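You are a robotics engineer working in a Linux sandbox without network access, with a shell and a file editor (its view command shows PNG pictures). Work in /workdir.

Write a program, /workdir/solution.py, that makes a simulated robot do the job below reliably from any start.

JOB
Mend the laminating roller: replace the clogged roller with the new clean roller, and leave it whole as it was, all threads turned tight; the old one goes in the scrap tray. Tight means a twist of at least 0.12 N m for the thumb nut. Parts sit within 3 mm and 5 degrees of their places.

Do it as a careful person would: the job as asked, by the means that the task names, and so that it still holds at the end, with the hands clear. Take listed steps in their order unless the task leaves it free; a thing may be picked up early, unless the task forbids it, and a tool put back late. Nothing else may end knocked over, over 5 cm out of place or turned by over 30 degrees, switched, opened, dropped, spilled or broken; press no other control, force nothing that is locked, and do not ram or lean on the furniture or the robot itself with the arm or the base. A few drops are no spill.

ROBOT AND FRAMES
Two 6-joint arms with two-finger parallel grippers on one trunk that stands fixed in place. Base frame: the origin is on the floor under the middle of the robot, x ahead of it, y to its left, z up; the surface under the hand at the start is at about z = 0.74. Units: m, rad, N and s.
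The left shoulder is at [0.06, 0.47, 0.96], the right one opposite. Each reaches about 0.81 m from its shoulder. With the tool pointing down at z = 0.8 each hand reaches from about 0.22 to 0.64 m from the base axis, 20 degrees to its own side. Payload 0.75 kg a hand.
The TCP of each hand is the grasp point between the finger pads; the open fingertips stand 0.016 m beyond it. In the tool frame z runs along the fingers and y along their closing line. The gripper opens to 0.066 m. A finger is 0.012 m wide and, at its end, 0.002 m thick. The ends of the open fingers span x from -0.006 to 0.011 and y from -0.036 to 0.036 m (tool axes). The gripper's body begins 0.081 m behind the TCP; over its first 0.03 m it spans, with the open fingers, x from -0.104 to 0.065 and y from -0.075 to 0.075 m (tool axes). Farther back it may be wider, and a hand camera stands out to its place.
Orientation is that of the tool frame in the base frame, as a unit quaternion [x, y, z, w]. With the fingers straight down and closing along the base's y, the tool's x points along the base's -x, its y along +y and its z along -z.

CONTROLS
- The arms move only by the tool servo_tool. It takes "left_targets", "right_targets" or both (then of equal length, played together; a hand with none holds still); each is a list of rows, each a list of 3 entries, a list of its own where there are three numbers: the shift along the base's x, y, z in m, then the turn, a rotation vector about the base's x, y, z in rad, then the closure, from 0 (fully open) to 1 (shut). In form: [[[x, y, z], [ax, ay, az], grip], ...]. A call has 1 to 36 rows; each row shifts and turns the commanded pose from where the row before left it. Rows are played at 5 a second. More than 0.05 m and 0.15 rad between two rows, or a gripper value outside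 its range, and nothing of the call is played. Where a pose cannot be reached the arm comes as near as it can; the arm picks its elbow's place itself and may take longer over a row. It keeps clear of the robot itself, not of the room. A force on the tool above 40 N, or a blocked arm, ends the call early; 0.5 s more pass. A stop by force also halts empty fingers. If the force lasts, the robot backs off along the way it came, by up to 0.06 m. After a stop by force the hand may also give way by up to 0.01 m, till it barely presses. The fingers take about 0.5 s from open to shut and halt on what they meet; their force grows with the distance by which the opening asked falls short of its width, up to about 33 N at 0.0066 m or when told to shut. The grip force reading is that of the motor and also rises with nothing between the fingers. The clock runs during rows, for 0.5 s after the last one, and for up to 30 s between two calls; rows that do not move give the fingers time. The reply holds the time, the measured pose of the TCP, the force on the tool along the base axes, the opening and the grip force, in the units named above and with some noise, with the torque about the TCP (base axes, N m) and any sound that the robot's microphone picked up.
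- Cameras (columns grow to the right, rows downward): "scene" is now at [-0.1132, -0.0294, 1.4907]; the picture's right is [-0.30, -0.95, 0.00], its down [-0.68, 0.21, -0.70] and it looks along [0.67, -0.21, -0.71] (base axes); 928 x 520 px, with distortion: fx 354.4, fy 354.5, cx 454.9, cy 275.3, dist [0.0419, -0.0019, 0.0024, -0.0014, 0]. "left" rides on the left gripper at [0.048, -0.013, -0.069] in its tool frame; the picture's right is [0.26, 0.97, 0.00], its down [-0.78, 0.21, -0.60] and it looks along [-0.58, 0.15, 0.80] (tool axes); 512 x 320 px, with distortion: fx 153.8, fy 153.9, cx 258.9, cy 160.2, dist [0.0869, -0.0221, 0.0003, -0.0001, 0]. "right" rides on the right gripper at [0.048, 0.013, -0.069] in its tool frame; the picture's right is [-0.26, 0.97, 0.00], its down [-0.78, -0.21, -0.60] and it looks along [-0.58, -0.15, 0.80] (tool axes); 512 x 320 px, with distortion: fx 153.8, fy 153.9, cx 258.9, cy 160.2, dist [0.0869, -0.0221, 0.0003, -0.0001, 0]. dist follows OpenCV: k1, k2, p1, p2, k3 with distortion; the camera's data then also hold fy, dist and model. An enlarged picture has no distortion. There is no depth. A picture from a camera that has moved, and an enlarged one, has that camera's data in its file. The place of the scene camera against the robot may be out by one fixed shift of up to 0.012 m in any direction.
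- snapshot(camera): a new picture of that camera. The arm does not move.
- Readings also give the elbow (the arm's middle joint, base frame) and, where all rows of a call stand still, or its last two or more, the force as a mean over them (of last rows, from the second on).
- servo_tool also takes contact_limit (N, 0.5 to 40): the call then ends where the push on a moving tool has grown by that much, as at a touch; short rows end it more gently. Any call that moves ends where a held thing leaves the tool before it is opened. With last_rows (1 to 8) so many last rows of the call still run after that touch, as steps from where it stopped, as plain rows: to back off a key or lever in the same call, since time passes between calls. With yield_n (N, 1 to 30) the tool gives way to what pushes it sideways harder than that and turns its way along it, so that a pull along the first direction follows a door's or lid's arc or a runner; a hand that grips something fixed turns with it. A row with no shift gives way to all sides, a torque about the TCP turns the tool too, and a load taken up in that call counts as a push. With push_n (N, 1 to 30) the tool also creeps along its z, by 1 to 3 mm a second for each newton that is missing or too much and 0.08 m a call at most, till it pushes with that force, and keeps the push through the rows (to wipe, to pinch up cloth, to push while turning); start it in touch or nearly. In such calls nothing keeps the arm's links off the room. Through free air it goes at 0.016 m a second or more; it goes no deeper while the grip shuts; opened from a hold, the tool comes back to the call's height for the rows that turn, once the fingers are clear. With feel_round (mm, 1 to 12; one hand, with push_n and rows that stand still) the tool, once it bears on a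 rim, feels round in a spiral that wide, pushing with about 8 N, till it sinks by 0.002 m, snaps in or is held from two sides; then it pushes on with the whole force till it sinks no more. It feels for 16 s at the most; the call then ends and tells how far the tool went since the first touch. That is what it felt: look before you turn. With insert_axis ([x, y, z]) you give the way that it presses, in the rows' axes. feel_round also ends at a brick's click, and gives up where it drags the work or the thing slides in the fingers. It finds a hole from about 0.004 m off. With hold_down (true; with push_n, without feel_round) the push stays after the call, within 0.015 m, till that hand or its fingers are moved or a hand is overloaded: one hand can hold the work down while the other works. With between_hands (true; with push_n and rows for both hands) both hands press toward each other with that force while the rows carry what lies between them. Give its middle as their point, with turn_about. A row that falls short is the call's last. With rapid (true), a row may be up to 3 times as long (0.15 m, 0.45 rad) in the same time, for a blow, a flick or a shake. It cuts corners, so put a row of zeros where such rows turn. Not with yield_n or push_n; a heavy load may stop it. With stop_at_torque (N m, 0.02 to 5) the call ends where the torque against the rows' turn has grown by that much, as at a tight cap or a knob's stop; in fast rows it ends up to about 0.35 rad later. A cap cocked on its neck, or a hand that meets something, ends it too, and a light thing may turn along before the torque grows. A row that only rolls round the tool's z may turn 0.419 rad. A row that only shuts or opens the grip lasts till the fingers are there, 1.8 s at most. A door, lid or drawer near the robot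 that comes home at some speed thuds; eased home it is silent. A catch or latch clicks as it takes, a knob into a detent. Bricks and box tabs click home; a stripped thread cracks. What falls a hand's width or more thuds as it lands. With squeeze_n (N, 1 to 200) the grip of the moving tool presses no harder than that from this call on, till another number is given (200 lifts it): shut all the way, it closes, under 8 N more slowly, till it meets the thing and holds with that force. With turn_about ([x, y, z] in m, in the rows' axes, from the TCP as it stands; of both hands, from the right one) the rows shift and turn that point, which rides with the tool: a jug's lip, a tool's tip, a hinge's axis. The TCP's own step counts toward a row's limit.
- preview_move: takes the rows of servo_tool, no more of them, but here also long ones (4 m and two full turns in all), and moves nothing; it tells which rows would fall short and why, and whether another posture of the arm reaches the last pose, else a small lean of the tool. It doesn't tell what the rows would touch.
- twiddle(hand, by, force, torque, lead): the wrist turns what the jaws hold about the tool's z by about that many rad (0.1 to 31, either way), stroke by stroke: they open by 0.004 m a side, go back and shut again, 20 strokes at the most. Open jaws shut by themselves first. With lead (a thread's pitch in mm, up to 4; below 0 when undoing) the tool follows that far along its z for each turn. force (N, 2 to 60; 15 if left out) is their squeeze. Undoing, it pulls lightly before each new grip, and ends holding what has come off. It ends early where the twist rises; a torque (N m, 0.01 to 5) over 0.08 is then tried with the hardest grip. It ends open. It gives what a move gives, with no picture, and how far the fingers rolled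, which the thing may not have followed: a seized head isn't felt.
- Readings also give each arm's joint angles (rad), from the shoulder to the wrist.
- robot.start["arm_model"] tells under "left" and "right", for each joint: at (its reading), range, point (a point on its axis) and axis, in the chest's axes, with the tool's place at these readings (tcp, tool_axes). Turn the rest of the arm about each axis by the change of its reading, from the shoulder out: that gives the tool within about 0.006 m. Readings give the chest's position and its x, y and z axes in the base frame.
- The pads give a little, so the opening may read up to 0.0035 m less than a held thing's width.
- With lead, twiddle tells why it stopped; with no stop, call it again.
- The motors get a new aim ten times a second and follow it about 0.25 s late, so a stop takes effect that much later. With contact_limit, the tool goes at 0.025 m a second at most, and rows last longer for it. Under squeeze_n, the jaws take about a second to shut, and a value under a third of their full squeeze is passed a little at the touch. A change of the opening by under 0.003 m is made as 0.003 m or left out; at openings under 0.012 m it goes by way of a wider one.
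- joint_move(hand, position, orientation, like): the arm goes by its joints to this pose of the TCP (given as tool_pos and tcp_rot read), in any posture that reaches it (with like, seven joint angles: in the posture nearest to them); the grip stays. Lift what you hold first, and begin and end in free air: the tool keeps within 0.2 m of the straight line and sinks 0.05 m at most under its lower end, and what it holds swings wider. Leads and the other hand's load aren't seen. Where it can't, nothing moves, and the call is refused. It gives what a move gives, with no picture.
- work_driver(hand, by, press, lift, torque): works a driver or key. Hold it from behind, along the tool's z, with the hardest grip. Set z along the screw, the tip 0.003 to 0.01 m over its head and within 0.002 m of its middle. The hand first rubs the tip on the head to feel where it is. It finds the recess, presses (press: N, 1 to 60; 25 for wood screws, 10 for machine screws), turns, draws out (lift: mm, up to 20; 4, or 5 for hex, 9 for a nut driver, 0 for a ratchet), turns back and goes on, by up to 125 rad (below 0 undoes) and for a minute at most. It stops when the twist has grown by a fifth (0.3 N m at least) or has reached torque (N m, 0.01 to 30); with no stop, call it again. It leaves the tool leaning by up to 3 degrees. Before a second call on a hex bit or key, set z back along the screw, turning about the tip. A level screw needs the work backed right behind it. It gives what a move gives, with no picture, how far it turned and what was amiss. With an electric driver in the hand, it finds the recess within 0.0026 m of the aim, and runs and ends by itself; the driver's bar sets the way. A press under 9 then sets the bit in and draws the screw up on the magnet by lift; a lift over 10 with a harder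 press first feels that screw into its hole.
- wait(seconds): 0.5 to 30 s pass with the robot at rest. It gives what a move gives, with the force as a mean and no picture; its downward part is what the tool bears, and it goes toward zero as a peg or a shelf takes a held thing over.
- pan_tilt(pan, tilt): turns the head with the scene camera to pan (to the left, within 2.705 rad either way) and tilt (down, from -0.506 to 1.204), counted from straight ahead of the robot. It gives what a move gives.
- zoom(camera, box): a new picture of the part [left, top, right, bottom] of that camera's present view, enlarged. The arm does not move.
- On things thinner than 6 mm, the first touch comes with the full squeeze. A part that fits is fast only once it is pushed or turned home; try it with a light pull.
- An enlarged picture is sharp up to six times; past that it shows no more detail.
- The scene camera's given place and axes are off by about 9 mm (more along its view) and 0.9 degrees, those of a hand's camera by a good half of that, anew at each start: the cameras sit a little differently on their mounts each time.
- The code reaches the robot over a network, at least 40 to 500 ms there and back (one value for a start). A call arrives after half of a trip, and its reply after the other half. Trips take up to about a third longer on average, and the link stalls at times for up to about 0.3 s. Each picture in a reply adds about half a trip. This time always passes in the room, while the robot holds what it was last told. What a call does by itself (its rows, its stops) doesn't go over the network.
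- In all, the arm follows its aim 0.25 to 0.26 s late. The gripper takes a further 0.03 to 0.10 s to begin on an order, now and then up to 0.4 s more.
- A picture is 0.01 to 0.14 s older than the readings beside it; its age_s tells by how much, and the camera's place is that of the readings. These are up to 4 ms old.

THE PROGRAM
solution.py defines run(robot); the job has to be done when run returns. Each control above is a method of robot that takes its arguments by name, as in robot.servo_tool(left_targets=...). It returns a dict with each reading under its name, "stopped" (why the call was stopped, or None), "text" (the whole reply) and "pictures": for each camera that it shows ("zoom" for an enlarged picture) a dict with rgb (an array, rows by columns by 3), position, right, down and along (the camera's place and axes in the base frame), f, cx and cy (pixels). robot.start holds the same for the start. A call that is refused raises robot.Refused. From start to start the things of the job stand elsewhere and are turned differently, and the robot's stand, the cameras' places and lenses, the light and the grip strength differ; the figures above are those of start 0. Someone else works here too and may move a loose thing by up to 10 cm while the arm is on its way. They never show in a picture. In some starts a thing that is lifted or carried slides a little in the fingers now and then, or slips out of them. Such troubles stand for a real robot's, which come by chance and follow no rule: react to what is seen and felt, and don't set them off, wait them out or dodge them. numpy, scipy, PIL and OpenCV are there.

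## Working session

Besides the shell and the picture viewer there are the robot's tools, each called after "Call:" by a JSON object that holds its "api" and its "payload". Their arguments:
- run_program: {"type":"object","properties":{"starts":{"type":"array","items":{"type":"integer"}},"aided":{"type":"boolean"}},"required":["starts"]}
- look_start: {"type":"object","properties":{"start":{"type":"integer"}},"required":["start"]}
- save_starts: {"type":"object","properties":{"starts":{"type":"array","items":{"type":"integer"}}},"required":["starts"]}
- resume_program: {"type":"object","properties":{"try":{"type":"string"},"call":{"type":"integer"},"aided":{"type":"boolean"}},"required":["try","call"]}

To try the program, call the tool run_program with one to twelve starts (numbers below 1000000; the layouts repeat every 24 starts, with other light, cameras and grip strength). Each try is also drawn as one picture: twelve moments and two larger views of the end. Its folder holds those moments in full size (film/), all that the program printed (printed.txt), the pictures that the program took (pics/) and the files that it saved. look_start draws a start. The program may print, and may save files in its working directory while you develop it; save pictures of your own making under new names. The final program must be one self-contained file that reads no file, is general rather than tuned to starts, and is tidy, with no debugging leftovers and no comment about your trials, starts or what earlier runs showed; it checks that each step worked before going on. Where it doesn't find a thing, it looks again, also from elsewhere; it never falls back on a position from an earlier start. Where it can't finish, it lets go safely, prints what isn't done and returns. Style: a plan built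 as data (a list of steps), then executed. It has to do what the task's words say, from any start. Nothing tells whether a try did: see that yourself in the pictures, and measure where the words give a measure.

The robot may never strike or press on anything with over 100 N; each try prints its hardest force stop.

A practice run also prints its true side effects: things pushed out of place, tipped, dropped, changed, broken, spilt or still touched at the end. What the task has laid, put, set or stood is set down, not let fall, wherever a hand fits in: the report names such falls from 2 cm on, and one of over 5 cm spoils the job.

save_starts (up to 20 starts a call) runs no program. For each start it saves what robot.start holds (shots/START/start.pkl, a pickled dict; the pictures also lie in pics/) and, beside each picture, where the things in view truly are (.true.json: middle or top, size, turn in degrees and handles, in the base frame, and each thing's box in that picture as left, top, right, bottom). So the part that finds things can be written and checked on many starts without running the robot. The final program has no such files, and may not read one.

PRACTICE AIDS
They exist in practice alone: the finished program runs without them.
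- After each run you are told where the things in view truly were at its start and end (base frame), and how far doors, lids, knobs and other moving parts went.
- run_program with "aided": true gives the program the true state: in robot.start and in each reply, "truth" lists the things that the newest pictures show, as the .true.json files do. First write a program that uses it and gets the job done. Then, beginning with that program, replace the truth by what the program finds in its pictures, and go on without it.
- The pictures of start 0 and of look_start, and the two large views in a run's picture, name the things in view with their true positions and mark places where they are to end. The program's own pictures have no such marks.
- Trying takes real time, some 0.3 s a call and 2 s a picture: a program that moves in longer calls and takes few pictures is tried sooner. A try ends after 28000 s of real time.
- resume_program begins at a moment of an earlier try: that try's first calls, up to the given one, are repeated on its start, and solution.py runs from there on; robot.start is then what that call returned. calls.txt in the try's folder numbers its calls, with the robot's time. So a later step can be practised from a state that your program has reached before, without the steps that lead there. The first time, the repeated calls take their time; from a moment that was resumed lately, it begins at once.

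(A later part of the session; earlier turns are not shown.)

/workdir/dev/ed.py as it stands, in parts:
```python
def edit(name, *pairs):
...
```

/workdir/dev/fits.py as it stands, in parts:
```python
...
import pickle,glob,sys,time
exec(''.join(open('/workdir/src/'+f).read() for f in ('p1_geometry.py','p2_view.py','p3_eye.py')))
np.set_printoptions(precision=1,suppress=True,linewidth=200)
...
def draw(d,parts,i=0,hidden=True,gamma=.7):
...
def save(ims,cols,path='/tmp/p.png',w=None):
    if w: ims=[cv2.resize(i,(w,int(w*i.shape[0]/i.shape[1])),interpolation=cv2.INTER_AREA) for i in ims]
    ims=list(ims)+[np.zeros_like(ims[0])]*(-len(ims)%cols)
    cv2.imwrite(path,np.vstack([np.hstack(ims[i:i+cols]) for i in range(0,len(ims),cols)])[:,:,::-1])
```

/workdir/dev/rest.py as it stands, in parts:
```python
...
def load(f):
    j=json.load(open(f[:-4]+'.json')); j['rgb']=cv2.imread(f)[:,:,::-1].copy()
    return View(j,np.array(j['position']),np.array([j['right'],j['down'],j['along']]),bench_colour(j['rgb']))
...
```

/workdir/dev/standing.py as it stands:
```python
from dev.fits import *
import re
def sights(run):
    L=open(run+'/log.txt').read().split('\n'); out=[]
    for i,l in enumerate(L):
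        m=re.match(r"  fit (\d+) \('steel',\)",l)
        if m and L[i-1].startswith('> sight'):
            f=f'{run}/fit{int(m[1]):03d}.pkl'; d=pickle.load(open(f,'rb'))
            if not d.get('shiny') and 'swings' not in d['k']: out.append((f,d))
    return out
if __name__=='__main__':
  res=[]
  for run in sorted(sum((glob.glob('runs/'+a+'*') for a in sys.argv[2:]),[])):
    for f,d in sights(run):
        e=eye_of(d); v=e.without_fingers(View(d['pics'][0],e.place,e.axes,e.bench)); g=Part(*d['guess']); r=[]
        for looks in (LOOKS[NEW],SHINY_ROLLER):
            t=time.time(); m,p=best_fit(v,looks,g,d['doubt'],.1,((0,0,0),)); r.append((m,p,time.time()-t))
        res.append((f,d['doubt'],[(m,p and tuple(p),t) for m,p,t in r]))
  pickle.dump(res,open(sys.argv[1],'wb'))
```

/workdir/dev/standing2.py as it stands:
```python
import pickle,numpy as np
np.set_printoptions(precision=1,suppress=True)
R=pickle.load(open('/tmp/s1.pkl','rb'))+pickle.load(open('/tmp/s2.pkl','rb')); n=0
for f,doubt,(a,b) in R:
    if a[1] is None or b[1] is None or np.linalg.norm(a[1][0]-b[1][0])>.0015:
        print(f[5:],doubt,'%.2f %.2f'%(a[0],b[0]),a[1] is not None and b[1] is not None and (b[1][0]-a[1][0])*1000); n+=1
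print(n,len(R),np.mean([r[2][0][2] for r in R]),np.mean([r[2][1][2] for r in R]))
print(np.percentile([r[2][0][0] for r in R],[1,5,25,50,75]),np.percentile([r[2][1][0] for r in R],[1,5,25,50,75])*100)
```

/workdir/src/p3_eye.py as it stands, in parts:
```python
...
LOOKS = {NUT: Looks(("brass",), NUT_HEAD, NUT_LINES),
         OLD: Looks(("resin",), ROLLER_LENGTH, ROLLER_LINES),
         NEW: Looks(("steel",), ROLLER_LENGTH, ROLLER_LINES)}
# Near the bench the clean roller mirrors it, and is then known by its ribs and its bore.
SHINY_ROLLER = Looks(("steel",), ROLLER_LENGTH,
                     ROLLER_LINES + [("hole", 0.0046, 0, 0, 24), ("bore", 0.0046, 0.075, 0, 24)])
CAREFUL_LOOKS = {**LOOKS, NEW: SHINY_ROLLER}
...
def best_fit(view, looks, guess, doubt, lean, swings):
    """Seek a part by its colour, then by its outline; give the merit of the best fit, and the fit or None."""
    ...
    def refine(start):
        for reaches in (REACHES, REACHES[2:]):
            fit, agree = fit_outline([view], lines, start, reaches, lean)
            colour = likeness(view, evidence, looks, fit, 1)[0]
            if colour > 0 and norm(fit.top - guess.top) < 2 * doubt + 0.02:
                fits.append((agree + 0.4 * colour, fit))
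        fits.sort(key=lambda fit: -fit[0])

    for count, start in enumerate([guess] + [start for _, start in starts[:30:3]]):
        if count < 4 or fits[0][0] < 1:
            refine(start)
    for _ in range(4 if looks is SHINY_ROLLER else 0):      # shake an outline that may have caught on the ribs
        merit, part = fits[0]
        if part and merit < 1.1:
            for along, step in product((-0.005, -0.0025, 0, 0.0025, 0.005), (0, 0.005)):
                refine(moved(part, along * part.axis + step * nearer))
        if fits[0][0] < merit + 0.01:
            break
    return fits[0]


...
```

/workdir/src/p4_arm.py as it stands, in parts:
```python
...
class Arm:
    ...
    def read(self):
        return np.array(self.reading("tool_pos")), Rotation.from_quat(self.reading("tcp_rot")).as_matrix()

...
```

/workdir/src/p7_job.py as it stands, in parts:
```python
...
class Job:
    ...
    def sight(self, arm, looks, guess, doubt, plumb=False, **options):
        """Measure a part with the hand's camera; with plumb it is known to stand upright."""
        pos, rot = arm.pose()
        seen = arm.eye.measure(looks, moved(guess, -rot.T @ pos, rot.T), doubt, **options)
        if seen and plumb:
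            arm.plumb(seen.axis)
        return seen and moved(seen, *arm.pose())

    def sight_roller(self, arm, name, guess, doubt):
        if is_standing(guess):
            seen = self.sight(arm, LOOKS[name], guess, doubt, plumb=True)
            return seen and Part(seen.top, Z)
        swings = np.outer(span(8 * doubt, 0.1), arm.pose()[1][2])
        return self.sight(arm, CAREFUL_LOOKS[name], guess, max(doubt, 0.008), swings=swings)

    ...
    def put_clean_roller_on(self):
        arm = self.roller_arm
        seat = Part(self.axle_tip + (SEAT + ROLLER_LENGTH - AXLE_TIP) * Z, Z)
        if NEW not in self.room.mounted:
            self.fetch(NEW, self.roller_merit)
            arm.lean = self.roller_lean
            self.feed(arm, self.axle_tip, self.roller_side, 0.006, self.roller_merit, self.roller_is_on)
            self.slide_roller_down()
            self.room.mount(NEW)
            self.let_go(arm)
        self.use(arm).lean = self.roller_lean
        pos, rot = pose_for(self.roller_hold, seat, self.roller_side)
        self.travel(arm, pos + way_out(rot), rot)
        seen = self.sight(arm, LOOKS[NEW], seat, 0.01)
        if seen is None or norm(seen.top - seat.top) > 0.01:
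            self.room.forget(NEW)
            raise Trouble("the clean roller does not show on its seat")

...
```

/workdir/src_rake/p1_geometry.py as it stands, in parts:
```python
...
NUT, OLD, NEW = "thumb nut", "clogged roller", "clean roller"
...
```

```bash
cd /workdir && python3 - <<'EOF'
from dev.fits import *
R=pickle.load(open('/tmp/s1.pkl','rb'))+pickle.load(open('/tmp/s2.pkl','rb')); ims=[]
for f,doubt,(a,b) in R:
    d=pickle.load(open(f,'rb'))
    if 'behind' in d['k']: continue
    if a[1] is None or b[1] is None or norm(a[1][0]-b[1][0])>.0028:
        im=draw(d,[b[1],a[1]],hidden=False)[0]; cv2.putText(im,f[5:-4]+' %.2f %.2f'%(a[0],b[0]),(4,14),0,.5,(255,255,0)); ims.append(im)
print(len(ims)); save(ims,4,w=480)
EOF
```

```text
14
```

View /tmp/p.png

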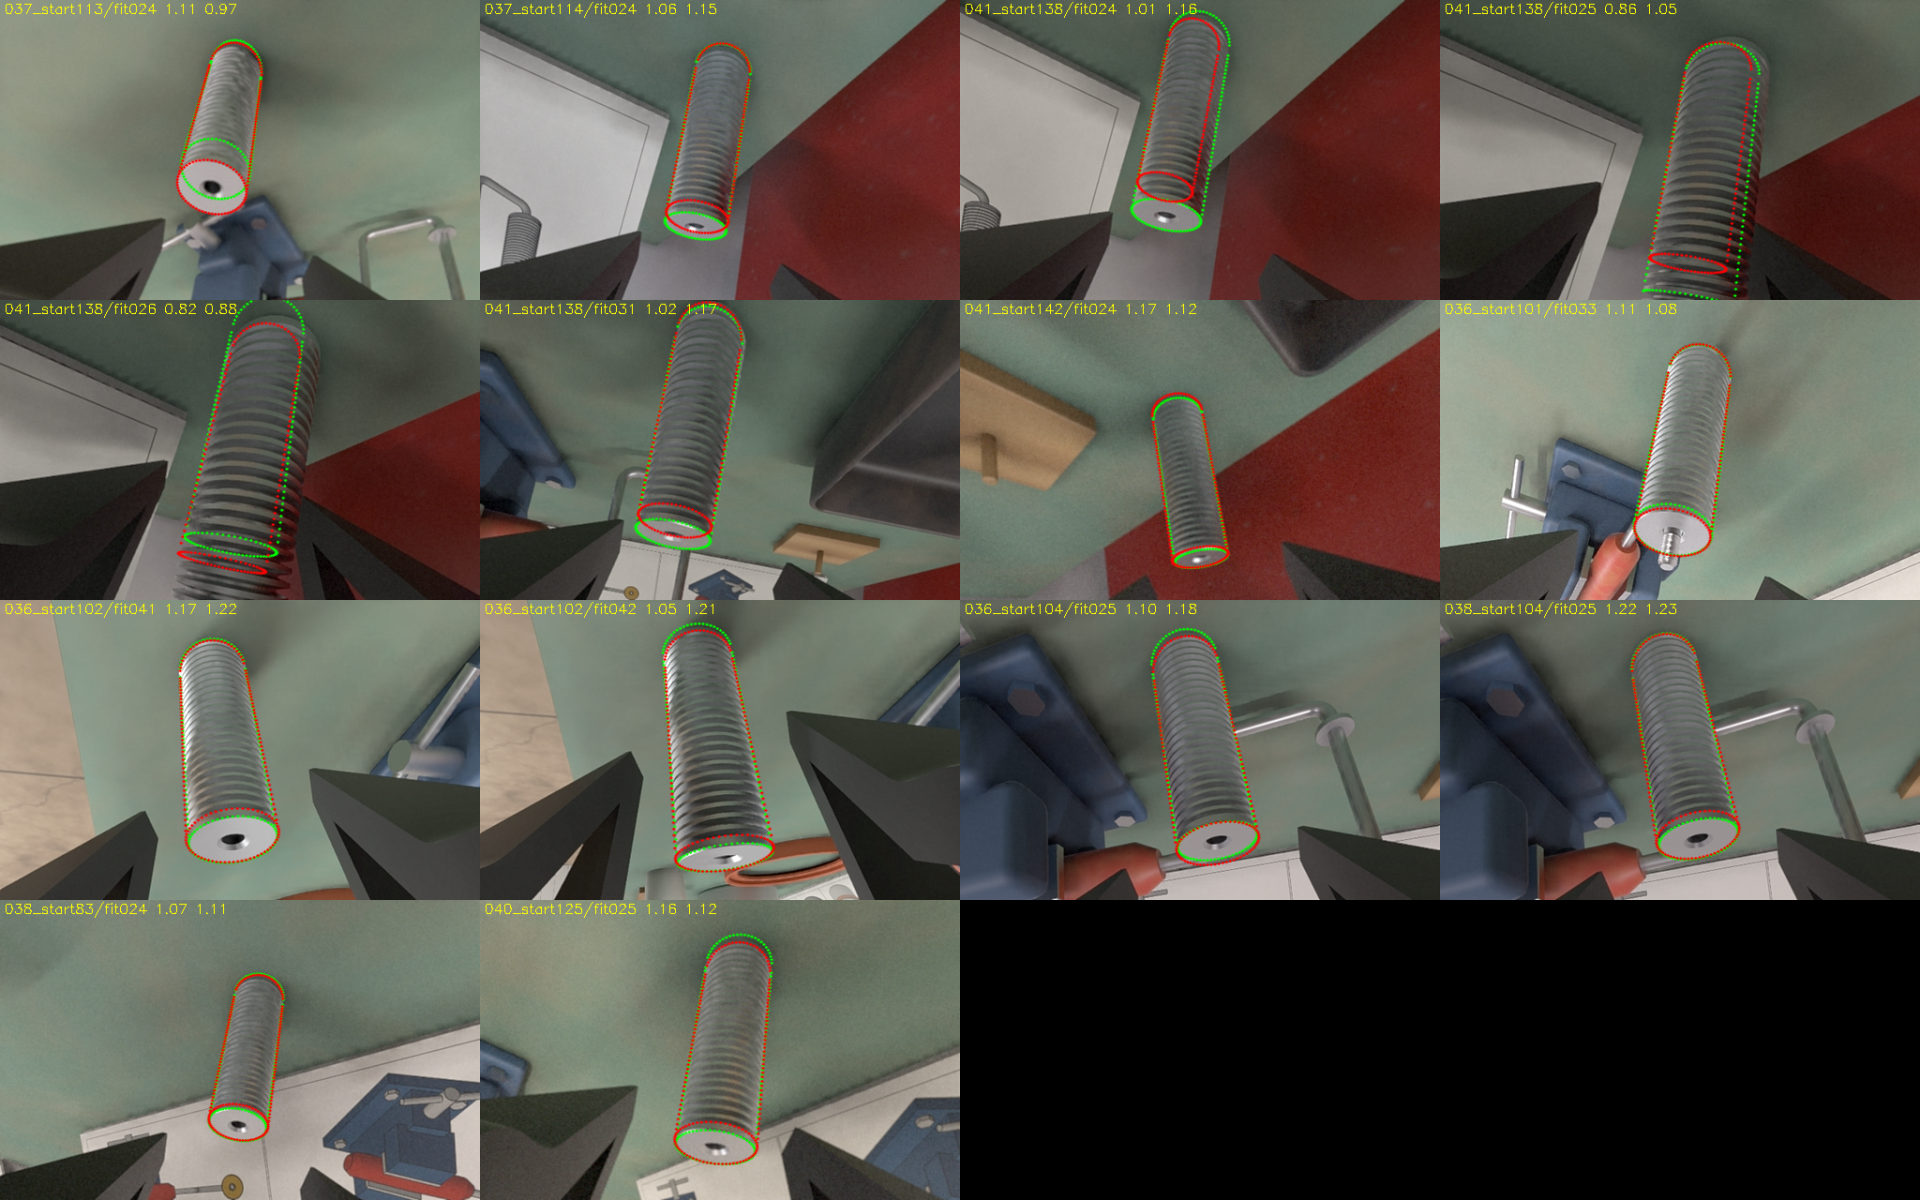

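```bash
cd /workdir && cat > /tmp/e6.py <<'EOF'
exec(open('dev/ed.py').read())
edit('p3_eye.py',
('''    for _ in range(4 if looks is SHINY_ROLLER else 0):      # shake an outline that may have caught on the ribs
''','''    if looks is not SHINY_ROLLER:
        return fits[0]
    refine(best_fit(view, LOOKS[NEW], guess, doubt, lean, swings)[1] or guess)
    for _ in range(4):      # shake an outline that may have caught on the ribs
'''),
('''# Near the bench the clean roller mirrors it, and is then known by its ribs and its bore.''',
 '''# The clean roller mirrors what is near it, and is then known by its ribs and its bore.'''))
edit('p7_job.py',
('''            seen = self.sight(arm, LOOKS[name], guess, doubt, plumb=True)''','''            seen = self.sight(arm, CAREFUL_LOOKS[name], guess, doubt, plumb=True)'''),
('''seen = self.sight(arm, LOOKS[NEW], seat, 0.01)''','''seen = self.sight(arm, SHINY_ROLLER, seat, 0.01)'''))
EOF
python3 /tmp/e6.py && ./build.sh None None && sed -i "s/and 'swings' not in d\['k'\]/and 'swings' not in d['k'] and 'behind' not in d['k']/" dev/standing.py && (timeout 570 python3 -m dev.standing /tmp/s1.pkl 041 037 > /tmp/b1 2>&1 & timeout 570 python3 -m dev.standing /tmp/s2.pkl 040 036 038 > /tmp/b2 2>&1; wait); cat /tmp/b1 /tmp/b2; python3 dev/standing2.py; cat dev/regress.py
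```

```text
037_start114/fit024.pkl 0.025 1.06 1.15 [-3.6  0.2 -0.6]
037_start114/fit025.pkl 0.008 1.07 1.16 [1.5 0.  2. ]
041_start138/fit024.pkl 0.025 1.01 1.16 [  0.7   1.6 -32.1]
041_start138/fit025.pkl 0.008 0.86 0.90 [  3.2  -1.1 -11.8]
041_start138/fit026.pkl 0.004 0.82 0.88 [6.4 0.5 0.5]
041_start138/fit031.pkl 0.025 1.02 1.17 [-2.9  0.3 -4.2]
036_start102/fit041.pkl 0.008 1.17 1.22 [-3.  -0.7  2.9]
036_start102/fit042.pkl 0.004 1.05 1.21 [-2.5 -0.5  1.2]
036_start104/fit025.pkl 0.008 1.10 1.18 [-1.  -0.1  3.8]
036_start104/fit031.pkl 0.004 0.95 1.15 [-0.2  0.1 -2. ]
038_start104/fit025.pkl 0.008 1.22 1.22 [-2.9 -0.2  3.5]
038_start104/fit031.pkl 0.004 0.97 1.11 [ 1.3  0.3 -1. ]
038_start83/fit024.pkl 0.025 1.07 1.16 [-2.7  0.3  3.8]
040_start122/fit028.pkl 0.008 1.13 1.13 [-1.2  0.2  1.2]
040_start125/fit025.pkl 0.008 1.16 1.12 [-2.5  0.8  2.3]
040_start131/fit026.pkl 0.004 1.00 1.13 [-0.6  0.2 -1.7]
16 257 0.22411013948314384 0.5597154426203628
[1.  1.  1.1 1.2 1.2] [104.8 109.5 114.1 116.6 118.9]
from dev.steel2 import *
from multiprocessing import Pool
cv2.setNumThreads(1)
def one(x):
    f,a=x; t=time.time(); LAST.clear(); d,p=rerun(f)
    return f,a,d['r'],p and tuple(p),LAST['m'],time.time()-t,'behind' if d['k'].get('behind') is not None else 'fine' if d['k'].get('fine') else 'plain'
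if __name__=='__main__':
    ix=index(('036','037','038'))+index(('037','038'),'resin')
    with Pool(2) as P: R=P.map(one,ix,8)
    pickle.dump(R,open('/tmp/reg.pkl','wb'))
    for kind in ('plain','fine','behind'):
        rows=[r for r in R if r[6]==kind]; both=[r for r in rows if r[2] and r[3]]
        e=np.array([[norm(r[2][0]-r[3][0]),norm(r[2][0]-.075*r[2][1]-r[3][0]+.075*r[3][1])] for r in both])*1000
        print(kind,len(rows),'lost',sum(bool(r[2]) and not r[3] for r in rows),'gained',sum(bool(r[3]) and not r[2] for r in rows),'diff pct',np.percentile(e,[50,90,97],axis=0).T.round(2).tolist(),'merit',np.percentile([r[4] for r in both],[2,10,50]).round(2).tolist(),'time %.2f'%np.mean([r[5] for r in rows]))
```

Call:
{"api": "run_program", "payload": {"starts": [143,144,145,146,147,148,149,150,151,152,154,155]}}

```text
start 143: the program ran to its end; ended at 681 s after 415 calls; force stops 0; side effects: none; picture: runs/042_start143/film.png
truly, at the start (base frame, m): clean roller middle [0.452, 0.106, 0.777], turned -157.0 degrees; thumb nut middle [0.425, -0.03, 0.853], turned -90.0 degrees; clogged roller middle [0.425, -0.03, 0.807], turned -90.0 degrees; scrap top [0.35, 0.09, 0.744], turned -90.0 degrees; scrap tray middle [0.35, 0.09, 0.756], turned -90.0 degrees; roller stand middle [0.515, 0.09, 0.755], turned -90.0 degrees; roller leaflet middle [0.692, -0.065, 0.873], turned -81.0 degrees; gasket middle [0.465, -0.455, 0.749], turned -90.0 degrees; silicone cup middle [0.305, -0.49, 0.77], turned -90.0 degrees
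truly, at the end (base frame, m): clean roller middle [0.425, -0.03, 0.807], turned -64.0 degrees; thumb nut middle [0.425, -0.03, 0.853], turned 150.0 degrees; clogged roller middle [0.357, 0.084, 0.781], turned -48.0 degrees; scrap top [0.35, 0.09, 0.744], turned -90.0 degrees; rag middle [0.569, 0.599, 0.963], its own corners [[0.404, 0.768, 0.964], [0.401, 0.445, 0.963], [0.724, 0.436, 0.964], [0.727, 0.76, 0.963]], 100% lying open; top tool chest drawer middle [0.469, 0.65, 0.872], slid to 0.0 (shut 0.0, open 0.375); silicone cup middle [0.305, -0.49, 0.77], turned -90.0 degrees; vacuum gauge middle [0.303, -0.635, 0.776], turned -90.0 degrees; gasket middle [0.465, -0.455, 0.749], turned -90.0 degrees; second tool chest drawer middle [0.469, 0.65, 0.779], slid to 0.0 (shut 0.0, open 0.375); vacuum pot middle [0.46, -0.66, 0.782], turned -90.0 degrees
truly, parts that move: top tool chest drawer slides from 0 (shut) to 375 (open) mm: 0 at the start, 0 to 0 on the way, 0 at the end; second tool chest drawer slides from 0 (shut) to 375 (open) mm: 0 at the start, 0 to 0 on the way, 0 at the end
  fed clean roller hops 1 foot-tip [ 0.7 -0.2 -7.5]
  fed thumb nut hops 1 foot-tip [-1.4 -0.8 -8.3]
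DONE calls 415 sim 680 real 1453

start 144: the program ran to its end; ended at 818 s after 539 calls; force stops 0; side effects: none; picture: runs/042_start144/film.png
truly, at the start (base frame, m): clean roller middle [0.496, -0.131, 0.777], turned 160.0 degrees; thumb nut middle [0.425, -0.13, 0.853], turned -90.0 degrees; clogged roller middle [0.425, -0.13, 0.807], turned -90.0 degrees; scrap top [0.35, -0.01, 0.744], turned -90.0 degrees; scrap tray middle [0.35, -0.01, 0.756], turned -90.0 degrees; roller leaflet middle [0.677, -0.176, 0.873], turned -84.0 degrees; gasket middle [0.465, -0.555, 0.749], turned -90.0 degrees; silicone cup middle [0.305, -0.59, 0.77], turned -90.0 degrees; roller stand middle [0.515, -0.01, 0.755], turned -90.0 degrees
truly, at the end (base frame, m): clean roller middle [0.425, -0.13, 0.807], turned 113.0 degrees; thumb nut middle [0.425, -0.13, 0.853], turned 47.0 degrees; clogged roller middle [0.348, -0.01, 0.781], turned -157.0 degrees; scrap top [0.35, -0.01, 0.744], turned -90.0 degrees; rag middle [0.569, 0.499, 0.963], its own corners [[0.404, 0.668, 0.964], [0.401, 0.345, 0.963], [0.724, 0.336, 0.964], [0.727, 0.66, 0.963]], 100% lying open; top tool chest drawer middle [0.469, 0.55, 0.872], slid to 0.0 (shut 0.0, open 0.375); silicone cup middle [0.305, -0.59, 0.77], turned -90.0 degrees; second tool chest drawer middle [0.469, 0.55, 0.779], slid to 0.0 (shut 0.0, open 0.375); gasket middle [0.465, -0.555, 0.749], turned -90.0 degrees; vacuum gauge middle [0.303, -0.735, 0.776], turned -90.0 degrees
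truly, parts that move: top tool chest drawer slides from 0 (shut) to 375 (open) mm: 0 at the start, 0 to 0 on the way, 0 at the end; second tool chest drawer slides from 0 (shut) to 375 (open) mm: 0 at the start, 0 to 0 on the way, 0 at the end
TROUBLE in take_nut_off call 101 : the thumb nut slipped out of the fingers
  fed clean roller hops 2 foot-tip [ 0.1  0.8 -7.6]
TROUBLE in screw_nut_on call 283 : the thumb nut is not where it was
  fed thumb nut hops 2 foot-tip [-0.4  0.1 -7.8]
DONE calls 539 sim 818 real 1789

start 145: the program ran to its end; ended at 1217 s after 669 calls; force stops 0; side effects: lr nut on the floor; picture: runs/042_start145/film.png
truly, at the start (base frame, m): clean roller middle [0.544, 0.011, 0.777], turned 169.0 degrees; thumb nut middle [0.425, -0.03, 0.853], turned -90.0 degrees; clogged roller middle [0.425, -0.03, 0.807], turned -90.0 degrees; scrap top [0.35, 0.09, 0.744], turned -90.0 degrees; scrap tray middle [0.35, 0.09, 0.756], turned -90.0 degrees; roller stand middle [0.515, 0.09, 0.755], turned -90.0 degrees; roller leaflet middle [0.691, -0.135, 0.873], turned -94.0 degrees; silicone cup middle [0.305, -0.49, 0.77], turned -90.0 degrees; gasket middle [0.465, -0.455, 0.749], turned -90.0 degrees
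truly, at the end (base frame, m): clean roller middle [0.425, -0.03, 0.807], turned 166.0 degrees; clogged roller middle [0.349, 0.091, 0.781], turned -43.0 degrees; scrap top [0.349, 0.097, 0.744], turned -92.0 degrees; rag middle [0.569, 0.599, 0.963], its own corners [[0.403, 0.768, 0.964], [0.401, 0.445, 0.963], [0.724, 0.436, 0.964], [0.726, 0.76, 0.963]], 100% lying open; top tool chest drawer middle [0.469, 0.65, 0.872], slid to 0.0 (shut 0.0, open 0.375); silicone cup middle [0.305, -0.49, 0.77], turned -90.0 degrees; vacuum gauge middle [0.303, -0.635, 0.776], turned -90.0 degrees; gasket middle [0.465, -0.455, 0.749], turned -90.0 degrees; second tool chest drawer middle [0.469, 0.65, 0.779], slid to 0.0 (shut 0.0, open 0.375); vacuum pot middle [0.46, -0.66, 0.782], turned -90.0 degrees
truly, parts that move: top tool chest drawer slides from 0 (shut) to 375 (open) mm: 0 at the start, 0 to 0 on the way, 0 at the end; second tool chest drawer slides from 0 (shut) to 375 (open) mm: 0 at the start, 0 to 0 on the way, 0 at the end
TROUBLE in take_nut_off call 95 : the thumb nut slipped out of the fingers
  fed clean roller hops 2 foot-tip [ 0.4 -0.9 -7.7]
TROUBLE in screw_nut_on call 242 : the thumb nut is nowhere to be seen
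TROUBLE in screw_nut_on call 272 : the thumb nut is nowhere to be seen
TROUBLE in screw_nut_on call 302 : the thumb nut is nowhere to be seen
TROUBLE in screw_nut_on call 332 : the thumb nut is nowhere to be seen
TROUBLE in screw_nut_on call 362 : the thumb nut is nowhere to be seen
TROUBLE in screw_nut_on call 392 : the thumb nut is nowhere to be seen
TROUBLE in screw_nut_on call 422 : the thumb nut is nowhere to be seen
TROUBLE in screw_nut_on call 452 : the thumb nut is nowhere to be seen
TROUBLE in screw_nut_on call 482 : the thumb nut is nowhere to be seen
TROUBLE in screw_nut_on call 512 : the thumb nut is nowhere to be seen
TROUBLE in screw_nut_on call 542 : the thumb nut is nowhere to be seen
TROUBLE in screw_nut_on call 572 : the thumb nut is nowhere to be seen
TROUBLE in screw_nut_on call 602 : the thumb nut is nowhere to be seen
TROUBLE in screw_nut_on call 632 : the thumb nut is nowhere to be seen
TROUBLE in screw_nut_on call 662 : the thumb nut is nowhere to be seen
NOT DONE screw the thumb nut on and tighten it

start 146: the program ran to its end; ended at 860 s after 496 calls; force stops 0; side effects: none; picture: runs/042_start146/film.png
truly, at the start (base frame, m): clean roller middle [0.485, 0.034, 0.777], turned 119.0 degrees; thumb nut middle [0.425, 0.07, 0.853], turned -90.0 degrees; clogged roller middle [0.425, 0.07, 0.807], turned -90.0 degrees; scrap top [0.336, 0.059, 0.744], turned -82.0 degrees; scrap tray middle [0.336, 0.059, 0.756], turned -82.0 degrees; silicone cup middle [0.305, -0.39, 0.77], turned -90.0 degrees; gasket middle [0.465, -0.355, 0.749], turned -90.0 degrees; roller stand middle [0.515, 0.19, 0.755], turned -90.0 degrees; roller leaflet middle [0.686, 0.032, 0.873], turned -89.0 degrees
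truly, at the end (base frame, m): clean roller middle [0.425, 0.07, 0.807], turned 133.0 degrees; thumb nut middle [0.425, 0.07, 0.853], turned 144.0 degrees; clogged roller middle [0.339, 0.063, 0.781], turned -111.0 degrees; scrap top [0.336, 0.059, 0.744], turned -82.0 degrees; vacuum gauge middle [0.303, -0.535, 0.776], turned -90.0 degrees; silicone cup middle [0.305, -0.39, 0.77], turned -90.0 degrees; rag middle [0.569, 0.699, 0.963], its own corners [[0.403, 0.868, 0.964], [0.401, 0.545, 0.963], [0.724, 0.536, 0.964], [0.726, 0.86, 0.963]], 100% lying open; vacuum pot middle [0.46, -0.56, 0.782], turned -90.0 degrees; top tool chest drawer middle [0.469, 0.75, 0.872], slid to 0.0 (shut 0.0, open 0.375); fittings board middle [0.303, -0.62, 0.749], turned -90.0 degrees; gasket middle [0.465, -0.355, 0.749], turned -90.0 degrees
truly, parts that move: top tool chest drawer slides from 0 (shut) to 375 (open) mm: 0 at the start, 0 to 0 on the way, 0 at the end
TROUBLE in put_clean_roller_on call 176 : the clean roller is not where it was
  fed clean roller hops 1 foot-tip [ 0.1 -0.3 -7.1]
  fed thumb nut hops 2 foot-tip [-0.9 -0.9 -6.6]
DONE calls 496 sim 860 real 1730

start 147: the program ran to its end; ended at 602 s after 437 calls; force stops 0; side effects: none; picture: runs/042_start147/film.png
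truly, at the start (base frame, m): clean roller middle [0.493, 0.113, 0.777], turned 11.0 degrees; thumb nut middle [0.425, 0.07, 0.853], turned -90.0 degrees; clogged roller middle [0.425, 0.07, 0.807], turned -90.0 degrees; scrap top [0.328, 0.09, 0.744], turned 96.0 degrees; scrap tray middle [0.328, 0.09, 0.756], turned 96.0 degrees; roller stand middle [0.515, 0.19, 0.755], turned -90.0 degrees; silicone cup middle [0.305, -0.39, 0.77], turned -90.0 degrees; gasket middle [0.465, -0.355, 0.749], turned -90.0 degrees
truly, at the end (base frame, m): clean roller middle [0.425, 0.07, 0.807], turned 37.0 degrees; thumb nut middle [0.425, 0.07, 0.853], turned 145.0 degrees; clogged roller middle [0.33, 0.088, 0.781], turned -23.0 degrees; scrap top [0.329, 0.089, 0.744], turned 96.0 degrees; vacuum gauge middle [0.303, -0.535, 0.776], turned -90.0 degrees; silicone cup middle [0.305, -0.39, 0.77], turned -90.0 degrees; rag middle [0.569, 0.699, 0.963], its own corners [[0.403, 0.868, 0.964], [0.401, 0.545, 0.963], [0.724, 0.536, 0.964], [0.726, 0.86, 0.963]], 100% lying open; vacuum pot middle [0.46, -0.56, 0.782], turned -90.0 degrees; top tool chest drawer middle [0.469, 0.75, 0.872], slid to 0.0 (shut 0.0, open 0.375); fittings board middle [0.303, -0.62, 0.749], turned -90.0 degrees; gasket middle [0.465, -0.355, 0.749], turned -90.0 degrees
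truly, parts that move: top tool chest drawer slides from 0 (shut) to 375 (open) mm: 0 at the start, 0 to 0 on the way, 0 at the end
  fed clean roller hops 1 foot-tip [ 1.4  0.  -7.1]
  fed thumb nut hops 1 foot-tip [-0.5  0.5 -7.6]
DONE calls 437 sim 602 real 1313

start 148: the program ran to its end; ended at 923 s after 558 calls; force stops 0; side effects: none; picture: runs/042_start148/film.png
truly, at the start (base frame, m): clean roller middle [0.381, 0.141, 0.777], turned -83.0 degrees; thumb nut middle [0.425, 0.07, 0.853], turned -90.0 degrees; clogged roller middle [0.425, 0.07, 0.807], turned -90.0 degrees; scrap top [0.546, 0.077, 0.744], turned -175.0 degrees; roller stand middle [0.515, 0.19, 0.755], turned -90.0 degrees; silicone cup middle [0.305, -0.39, 0.77], turned -90.0 degrees; scrap tray middle [0.546, 0.077, 0.756], turned -175.0 degrees
truly, at the end (base frame, m): clean roller middle [0.425, 0.07, 0.807], turned -50.0 degrees; thumb nut middle [0.425, 0.07, 0.853], turned -57.0 degrees; clogged roller middle [0.554, 0.076, 0.781], turned -90.0 degrees; scrap top [0.546, 0.077, 0.744], turned -175.0 degrees; vacuum gauge middle [0.303, -0.535, 0.776], turned -90.0 degrees; silicone cup middle [0.305, -0.39, 0.77], turned -90.0 degrees; rag middle [0.569, 0.699, 0.963], its own corners [[0.404, 0.868, 0.964], [0.401, 0.545, 0.963], [0.724, 0.536, 0.964], [0.727, 0.86, 0.963]], 100% lying open; vacuum pot middle [0.46, -0.56, 0.782], turned -90.0 degrees; top tool chest drawer middle [0.469, 0.75, 0.872], slid to 0.0 (shut 0.0, open 0.375); fittings board middle [0.303, -0.62, 0.749], turned -90.0 degrees; gasket middle [0.465, -0.355, 0.749], turned -90.0 degrees
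truly, parts that move: top tool chest drawer slides from 0 (shut) to 375 (open) mm: 0 at the start, 0 to 0 on the way, 0 at the end
  fed clean roller hops 1 foot-tip [ 0.9 -0.1 -6.1]
TROUBLE in screw_nut_on call 239 : the thumb nut slipped out of the fingers
  fed thumb nut hops 2 foot-tip [-2.3  1.2 -6.6]
DONE calls 558 sim 922 real 1988

start 149: the program ran to its end; ended at 706 s after 446 calls; force stops 0; side effects: none; picture: runs/042_start149/film.png
truly, at the start (base frame, m): clean roller middle [0.539, 0.0, 0.777], turned 158.0 degrees; thumb nut middle [0.425, -0.03, 0.853], turned -90.0 degrees; clogged roller middle [0.425, -0.03, 0.807], turned -90.0 degrees; scrap top [0.35, 0.09, 0.744], turned -90.0 degrees; scrap tray middle [0.35, 0.09, 0.756], turned -90.0 degrees; roller stand middle [0.515, 0.09, 0.755], turned -90.0 degrees
truly, at the end (base frame, m): clean roller middle [0.425, -0.03, 0.807], turned 137.0 degrees; thumb nut middle [0.425, -0.03, 0.853], turned 127.0 degrees; clogged roller middle [0.348, 0.093, 0.781], turned -168.0 degrees; scrap top [0.35, 0.089, 0.744], turned -90.0 degrees; rag middle [0.569, 0.599, 0.963], its own corners [[0.404, 0.768, 0.964], [0.401, 0.445, 0.963], [0.724, 0.436, 0.964], [0.727, 0.76, 0.963]], 100% lying open; top tool chest drawer middle [0.469, 0.65, 0.872], slid to 0.0 (shut 0.0, open 0.375); silicone cup middle [0.305, -0.49, 0.77], turned -90.0 degrees; vacuum gauge middle [0.303, -0.635, 0.776], turned -90.0 degrees; gasket middle [0.465, -0.455, 0.749], turned -90.0 degrees; second tool chest drawer middle [0.469, 0.65, 0.779], slid to 0.0 (shut 0.0, open 0.375); vacuum pot middle [0.46, -0.66, 0.782], turned -90.0 degrees; fittings board middle [0.303, -0.72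, 0.749], turned -90.0 degrees
truly, parts that move: top tool chest drawer slides from 0 (shut) to 375 (open) mm: 0 at the start, 0 to 0 on the way, 0 at the end; second tool chest drawer slides from 0 (shut) to 375 (open) mm: 0 at the start, 0 to 0 on the way, 0 at the end
  fed clean roller hops 2 foot-tip [ 0.8 -0.7 -7. ]
  fed thumb nut hops 1 foot-tip [-1.4 -0.8 -6.7]
DONE calls 446 sim 705 real 1558

start 150: the program ran to its end; ended at 614 s after 398 calls; force stops 0; side effects: none; picture: runs/042_start150/film.png
truly, at the start (base frame, m): clean roller middle [0.399, -0.073, 0.777], turned -34.0 degrees; thumb nut middle [0.475, -0.08, 0.853], turned -90.0 degrees; clogged roller middle [0.475, -0.08, 0.807], turned -90.0 degrees; scrap top [0.4, 0.04, 0.744], turned -90.0 degrees; scrap tray middle [0.4, 0.04, 0.756], turned -90.0 degrees; roller stand middle [0.565, 0.04, 0.755], turned -90.0 degrees
truly, at the end (base frame, m): clean roller middle [0.475, -0.08, 0.807], turned 1.0 degrees; thumb nut middle [0.475, -0.08, 0.853], turned 149.0 degrees; clogged roller middle [0.404, 0.044, 0.781], turned -138.0 degrees; scrap top [0.4, 0.04, 0.744], turned -90.0 degrees; top tool chest drawer middle [0.519, 0.6, 0.872], slid to 0.0 (shut 0.0, open 0.375); rag middle [0.619, 0.549, 0.963], its own corners [[0.453, 0.718, 0.964], [0.451, 0.395, 0.963], [0.774, 0.386, 0.964], [0.776, 0.71, 0.963]], 100% lying open; silicone cup middle [0.355, -0.54, 0.77], turned -90.0 degrees; vacuum gauge middle [0.353, -0.685, 0.776], turned -90.0 degrees; second tool chest drawer middle [0.519, 0.6, 0.779], slid to 0.0 (shut 0.0, open 0.375); gasket middle [0.515, -0.505, 0.749], turned -90.0 degrees
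truly, parts that move: top tool chest drawer slides from 0 (shut) to 375 (open) mm: 0 at the start, 0 to 0 on the way, 0 at the end; second tool chest drawer slides from 0 (shut) to 375 (open) mm: 0 at the start, 0 to 0 on the way, 0 at the end
  fed clean roller hops 1 foot-tip [ 1.2  0.2 -6.4]
  fed thumb nut hops 1 foot-tip [-0.1 -0.6 -6.9]
DONE calls 398 sim 614 real 1311

start 151: the program ran to its end; ended at 702 s after 458 calls; force stops 0; side effects: none; picture: runs/042_start151/film.png
truly, at the start (base frame, m): clean roller middle [0.48, -0.146, 0.777], turned 166.0 degrees; thumb nut middle [0.425, -0.13, 0.853], turned -90.0 degrees; clogged roller middle [0.425, -0.13, 0.807], turned -90.0 degrees; scrap top [0.35, -0.01, 0.744], turned -90.0 degrees; scrap tray middle [0.35, -0.01, 0.756], turned -90.0 degrees; roller stand middle [0.515, -0.01, 0.755], turned -90.0 degrees; roller leaflet middle [0.693, -0.203, 0.873], turned -84.0 degrees
truly, at the end (base frame, m): clean roller middle [0.425, -0.13, 0.807], turned 99.0 degrees; thumb nut middle [0.425, -0.13, 0.853], turned 145.0 degrees; clogged roller middle [0.353, -0.017, 0.781], turned -150.0 degrees; scrap top [0.35, -0.01, 0.744], turned -90.0 degrees; rag middle [0.569, 0.499, 0.963], its own corners [[0.404, 0.668, 0.964], [0.401, 0.345, 0.963], [0.724, 0.336, 0.964], [0.727, 0.66, 0.963]], 100% lying open; top tool chest drawer middle [0.469, 0.55, 0.872], slid to 0.0 (shut 0.0, open 0.375); silicone cup middle [0.305, -0.59, 0.77], turned -90.0 degrees; second tool chest drawer middle [0.469, 0.55, 0.779], slid to 0.0 (shut 0.0, open 0.375); gasket middle [0.465, -0.555, 0.749], turned -90.0 degrees; vacuum gauge middle [0.303, -0.735, 0.776], turned -90.0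 degrees
truly, parts that move: top tool chest drawer slides from 0 (shut) to 375 (open) mm: 0 at the start, 0 to 0 on the way, 0 at the end; second tool chest drawer slides from 0 (shut) to 375 (open) mm: 0 at the start, 0 to 0 on the way, 0 at the end
  fed clean roller hops 2 foot-tip [-0.2  0.9 -6.3]
  fed thumb nut hops 2 foot-tip [-1.9 -1.3 -6.3]
DONE calls 458 sim 702 real 1504

start 152: the program ran to its end; ended at 774 s after 470 calls; force stops 0; side effects: none; picture: runs/042_start152/film.png
truly, at the start (base frame, m): clean roller middle [0.504, -0.181, 0.777], turned 94.0 degrees; thumb nut middle [0.525, -0.13, 0.853], turned -90.0 degrees; clogged roller middle [0.525, -0.13, 0.807], turned -90.0 degrees; scrap top [0.45, -0.01, 0.744], turned -90.0 degrees; scrap tray middle [0.45, -0.01, 0.756], turned -90.0 degrees
truly, at the end (base frame, m): clean roller middle [0.525, -0.13, 0.807], turned 161.0 degrees; thumb nut middle [0.525, -0.13, 0.853], turned 167.0 degrees; clogged roller middle [0.455, -0.012, 0.781], turned -122.0 degrees; scrap top [0.45, -0.01, 0.744], turned -90.0 degrees; top tool chest drawer middle [0.569, 0.55, 0.872], slid to 0.0 (shut 0.0, open 0.375); silicone cup middle [0.405, -0.59, 0.77], turned -90.0 degrees; rag middle [0.669, 0.499, 0.963], its own corners [[0.503, 0.668, 0.964], [0.501, 0.345, 0.963], [0.824, 0.336, 0.964], [0.826, 0.66, 0.963]], 100% lying open; second tool chest drawer middle [0.569, 0.55, 0.779], slid to 0.0 (shut 0.0, open 0.375); vacuum gauge middle [0.403, -0.735, 0.776], turned -90.0 degrees; gasket middle [0.565, -0.555, 0.749], turned -90.0 degrees
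truly, parts that move: top tool chest drawer slides from 0 (shut) to 375 (open) mm: 0 at the start, 0 to 0 on the way, 0 at the end; second tool chest drawer slides from 0 (shut) to 375 (open) mm: 0 at the start, 0 to 0 on the way, 0 at the end
  fed clean roller hops 1 foot-tip [ 1.3  0.1 -7.2]
TROUBLE in screw_nut_on call 224 : the thumb nut is not where it was
  fed thumb nut hops 3 foot-tip [ 0.1 -0.8 -6.8]
DONE calls 470 sim 773 real 1655

start 154: the program ran to its end; ended at 707 s after 380 calls; force stops 0; side effects: none; picture: runs/042_start154/film.png
truly, at the start (base frame, m): clean roller middle [0.514, -0.145, 0.777], turned -137.0 degrees; thumb nut middle [0.425, -0.08, 0.853], turned -90.0 degrees; clogged roller middle [0.425, -0.08, 0.807], turned -90.0 degrees; scrap top [0.35, 0.04, 0.744], turned -90.0 degrees; scrap tray middle [0.35, 0.04, 0.756], turned -90.0 degrees; roller stand middle [0.515, 0.04, 0.755], turned -90.0 degrees
truly, at the end (base frame, m): clean roller middle [0.425, -0.08, 0.807], turned -172.0 degrees; thumb nut middle [0.425, -0.08, 0.853], turned 153.0 degrees; clogged roller middle [0.35, 0.037, 0.781], turned -138.0 degrees; scrap top [0.35, 0.04, 0.744], turned -90.0 degrees; rag middle [0.569, 0.549, 0.963], its own corners [[0.403, 0.718, 0.964], [0.401, 0.395, 0.963], [0.724, 0.386, 0.964], [0.726, 0.71, 0.963]], 100% lying open; top tool chest drawer middle [0.469, 0.6, 0.872], slid to 0.0 (shut 0.0, open 0.375); silicone cup middle [0.305, -0.54, 0.77], turned -90.0 degrees; second tool chest drawer middle [0.469, 0.6, 0.779], slid to 0.0 (shut 0.0, open 0.375); gasket middle [0.465, -0.505, 0.749], turned -90.0 degrees; vacuum gauge middle [0.303, -0.685, 0.776], turned -90.0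 degrees; vacuum pot middle [0.46, -0.71, 0.782], turned -90.0 degrees
truly, parts that move: top tool chest drawer slides from 0 (shut) to 375 (open) mm: 0 at the start, 0 to 0 on the way, 0 at the end; second tool chest drawer slides from 0 (shut) to 375 (open) mm: 0 at the start, 0 to 0 on the way, 0 at the end
  fed clean roller hops 1 foot-tip [ 1.   0.9 -6. ]
  fed thumb nut hops 1 foot-tip [ 0.2 -0.4 -5.7]
DONE calls 380 sim 706 real 1472

start 155: the program ran to its end; ended at 892 s after 549 calls; force stops 0; side effects: none; picture: runs/042_start155/film.png
truly, at the start (base frame, m): clean roller middle [0.575, -0.005, 0.777], turned -114.0 degrees; thumb nut middle [0.425, -0.03, 0.853], turned -90.0 degrees; clogged roller middle [0.425, -0.03, 0.807], turned -90.0 degrees; scrap top [0.35, 0.09, 0.744], turned -90.0 degrees; scrap tray middle [0.35, 0.09, 0.756], turned -90.0 degrees; roller stand middle [0.515, 0.09, 0.755], turned -90.0 degrees; roller leaflet middle [0.723, -0.033, 0.873], turned -90.0 degrees; silicone cup middle [0.305, -0.49, 0.77], turned -90.0 degrees; gasket middle [0.465, -0.455, 0.749], turned -90.0 degrees
truly, at the end (base frame, m): clean roller middle [0.425, -0.03, 0.807], turned -149.0 degrees; thumb nut middle [0.425, -0.03, 0.853], turned 156.0 degrees; clogged roller middle [0.352, 0.092, 0.781], turned -155.0 degrees; scrap top [0.35, 0.09, 0.744], turned -90.0 degrees; rag middle [0.569, 0.599, 0.963], its own corners [[0.403, 0.768, 0.964], [0.401, 0.445, 0.963], [0.724, 0.436, 0.964], [0.726, 0.76, 0.963]], 100% lying open; top tool chest drawer middle [0.469, 0.65, 0.872], slid to 0.0 (shut 0.0, open 0.375); silicone cup middle [0.305, -0.49, 0.77], turned -90.0 degrees; vacuum gauge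 middle [0.303, -0.635, 0.776], turned -90.0 degrees; gasket middle [0.465, -0.455, 0.749], turned -90.0 degrees; second tool chest drawer middle [0.469, 0.65, 0.779], slid to 0.0 (shut 0.0, open 0.375); vacuum pot middle [0.46, -0.66, 0.782], turned -90.0 degrees; fittings board middle [0.303, -0.72, 0.749], turned -90.0 degrees
truly, parts that move: top tool chest drawer slides from 0 (shut) to 375 (open) mm: 0 at the start, 0 to 0 on the way, 0 at the end; second tool chest drawer slides from 0 (shut) to 375 (open) mm: 0 at the start, 0 to 0 on the way, 0 at the end
TROUBLE in pull_old_roller_off call 146 : the left camera does not show the fingers plainly
TROUBLE in pull_old_roller_off call 181 : the left camera does not show the fingers plainly
TROUBLE in pull_old_roller_off call 216 : the left camera does not show the fingers plainly
  fed clean roller hops 1 foot-tip [ 0.5 -0.5 -7.7]
TROUBLE in screw_nut_on call 347 : the thumb nut is not where it was
  fed thumb nut hops 1 foot-tip [-1.7 -1.3 -8.3]
DONE calls 549 sim 892 real 1748
```

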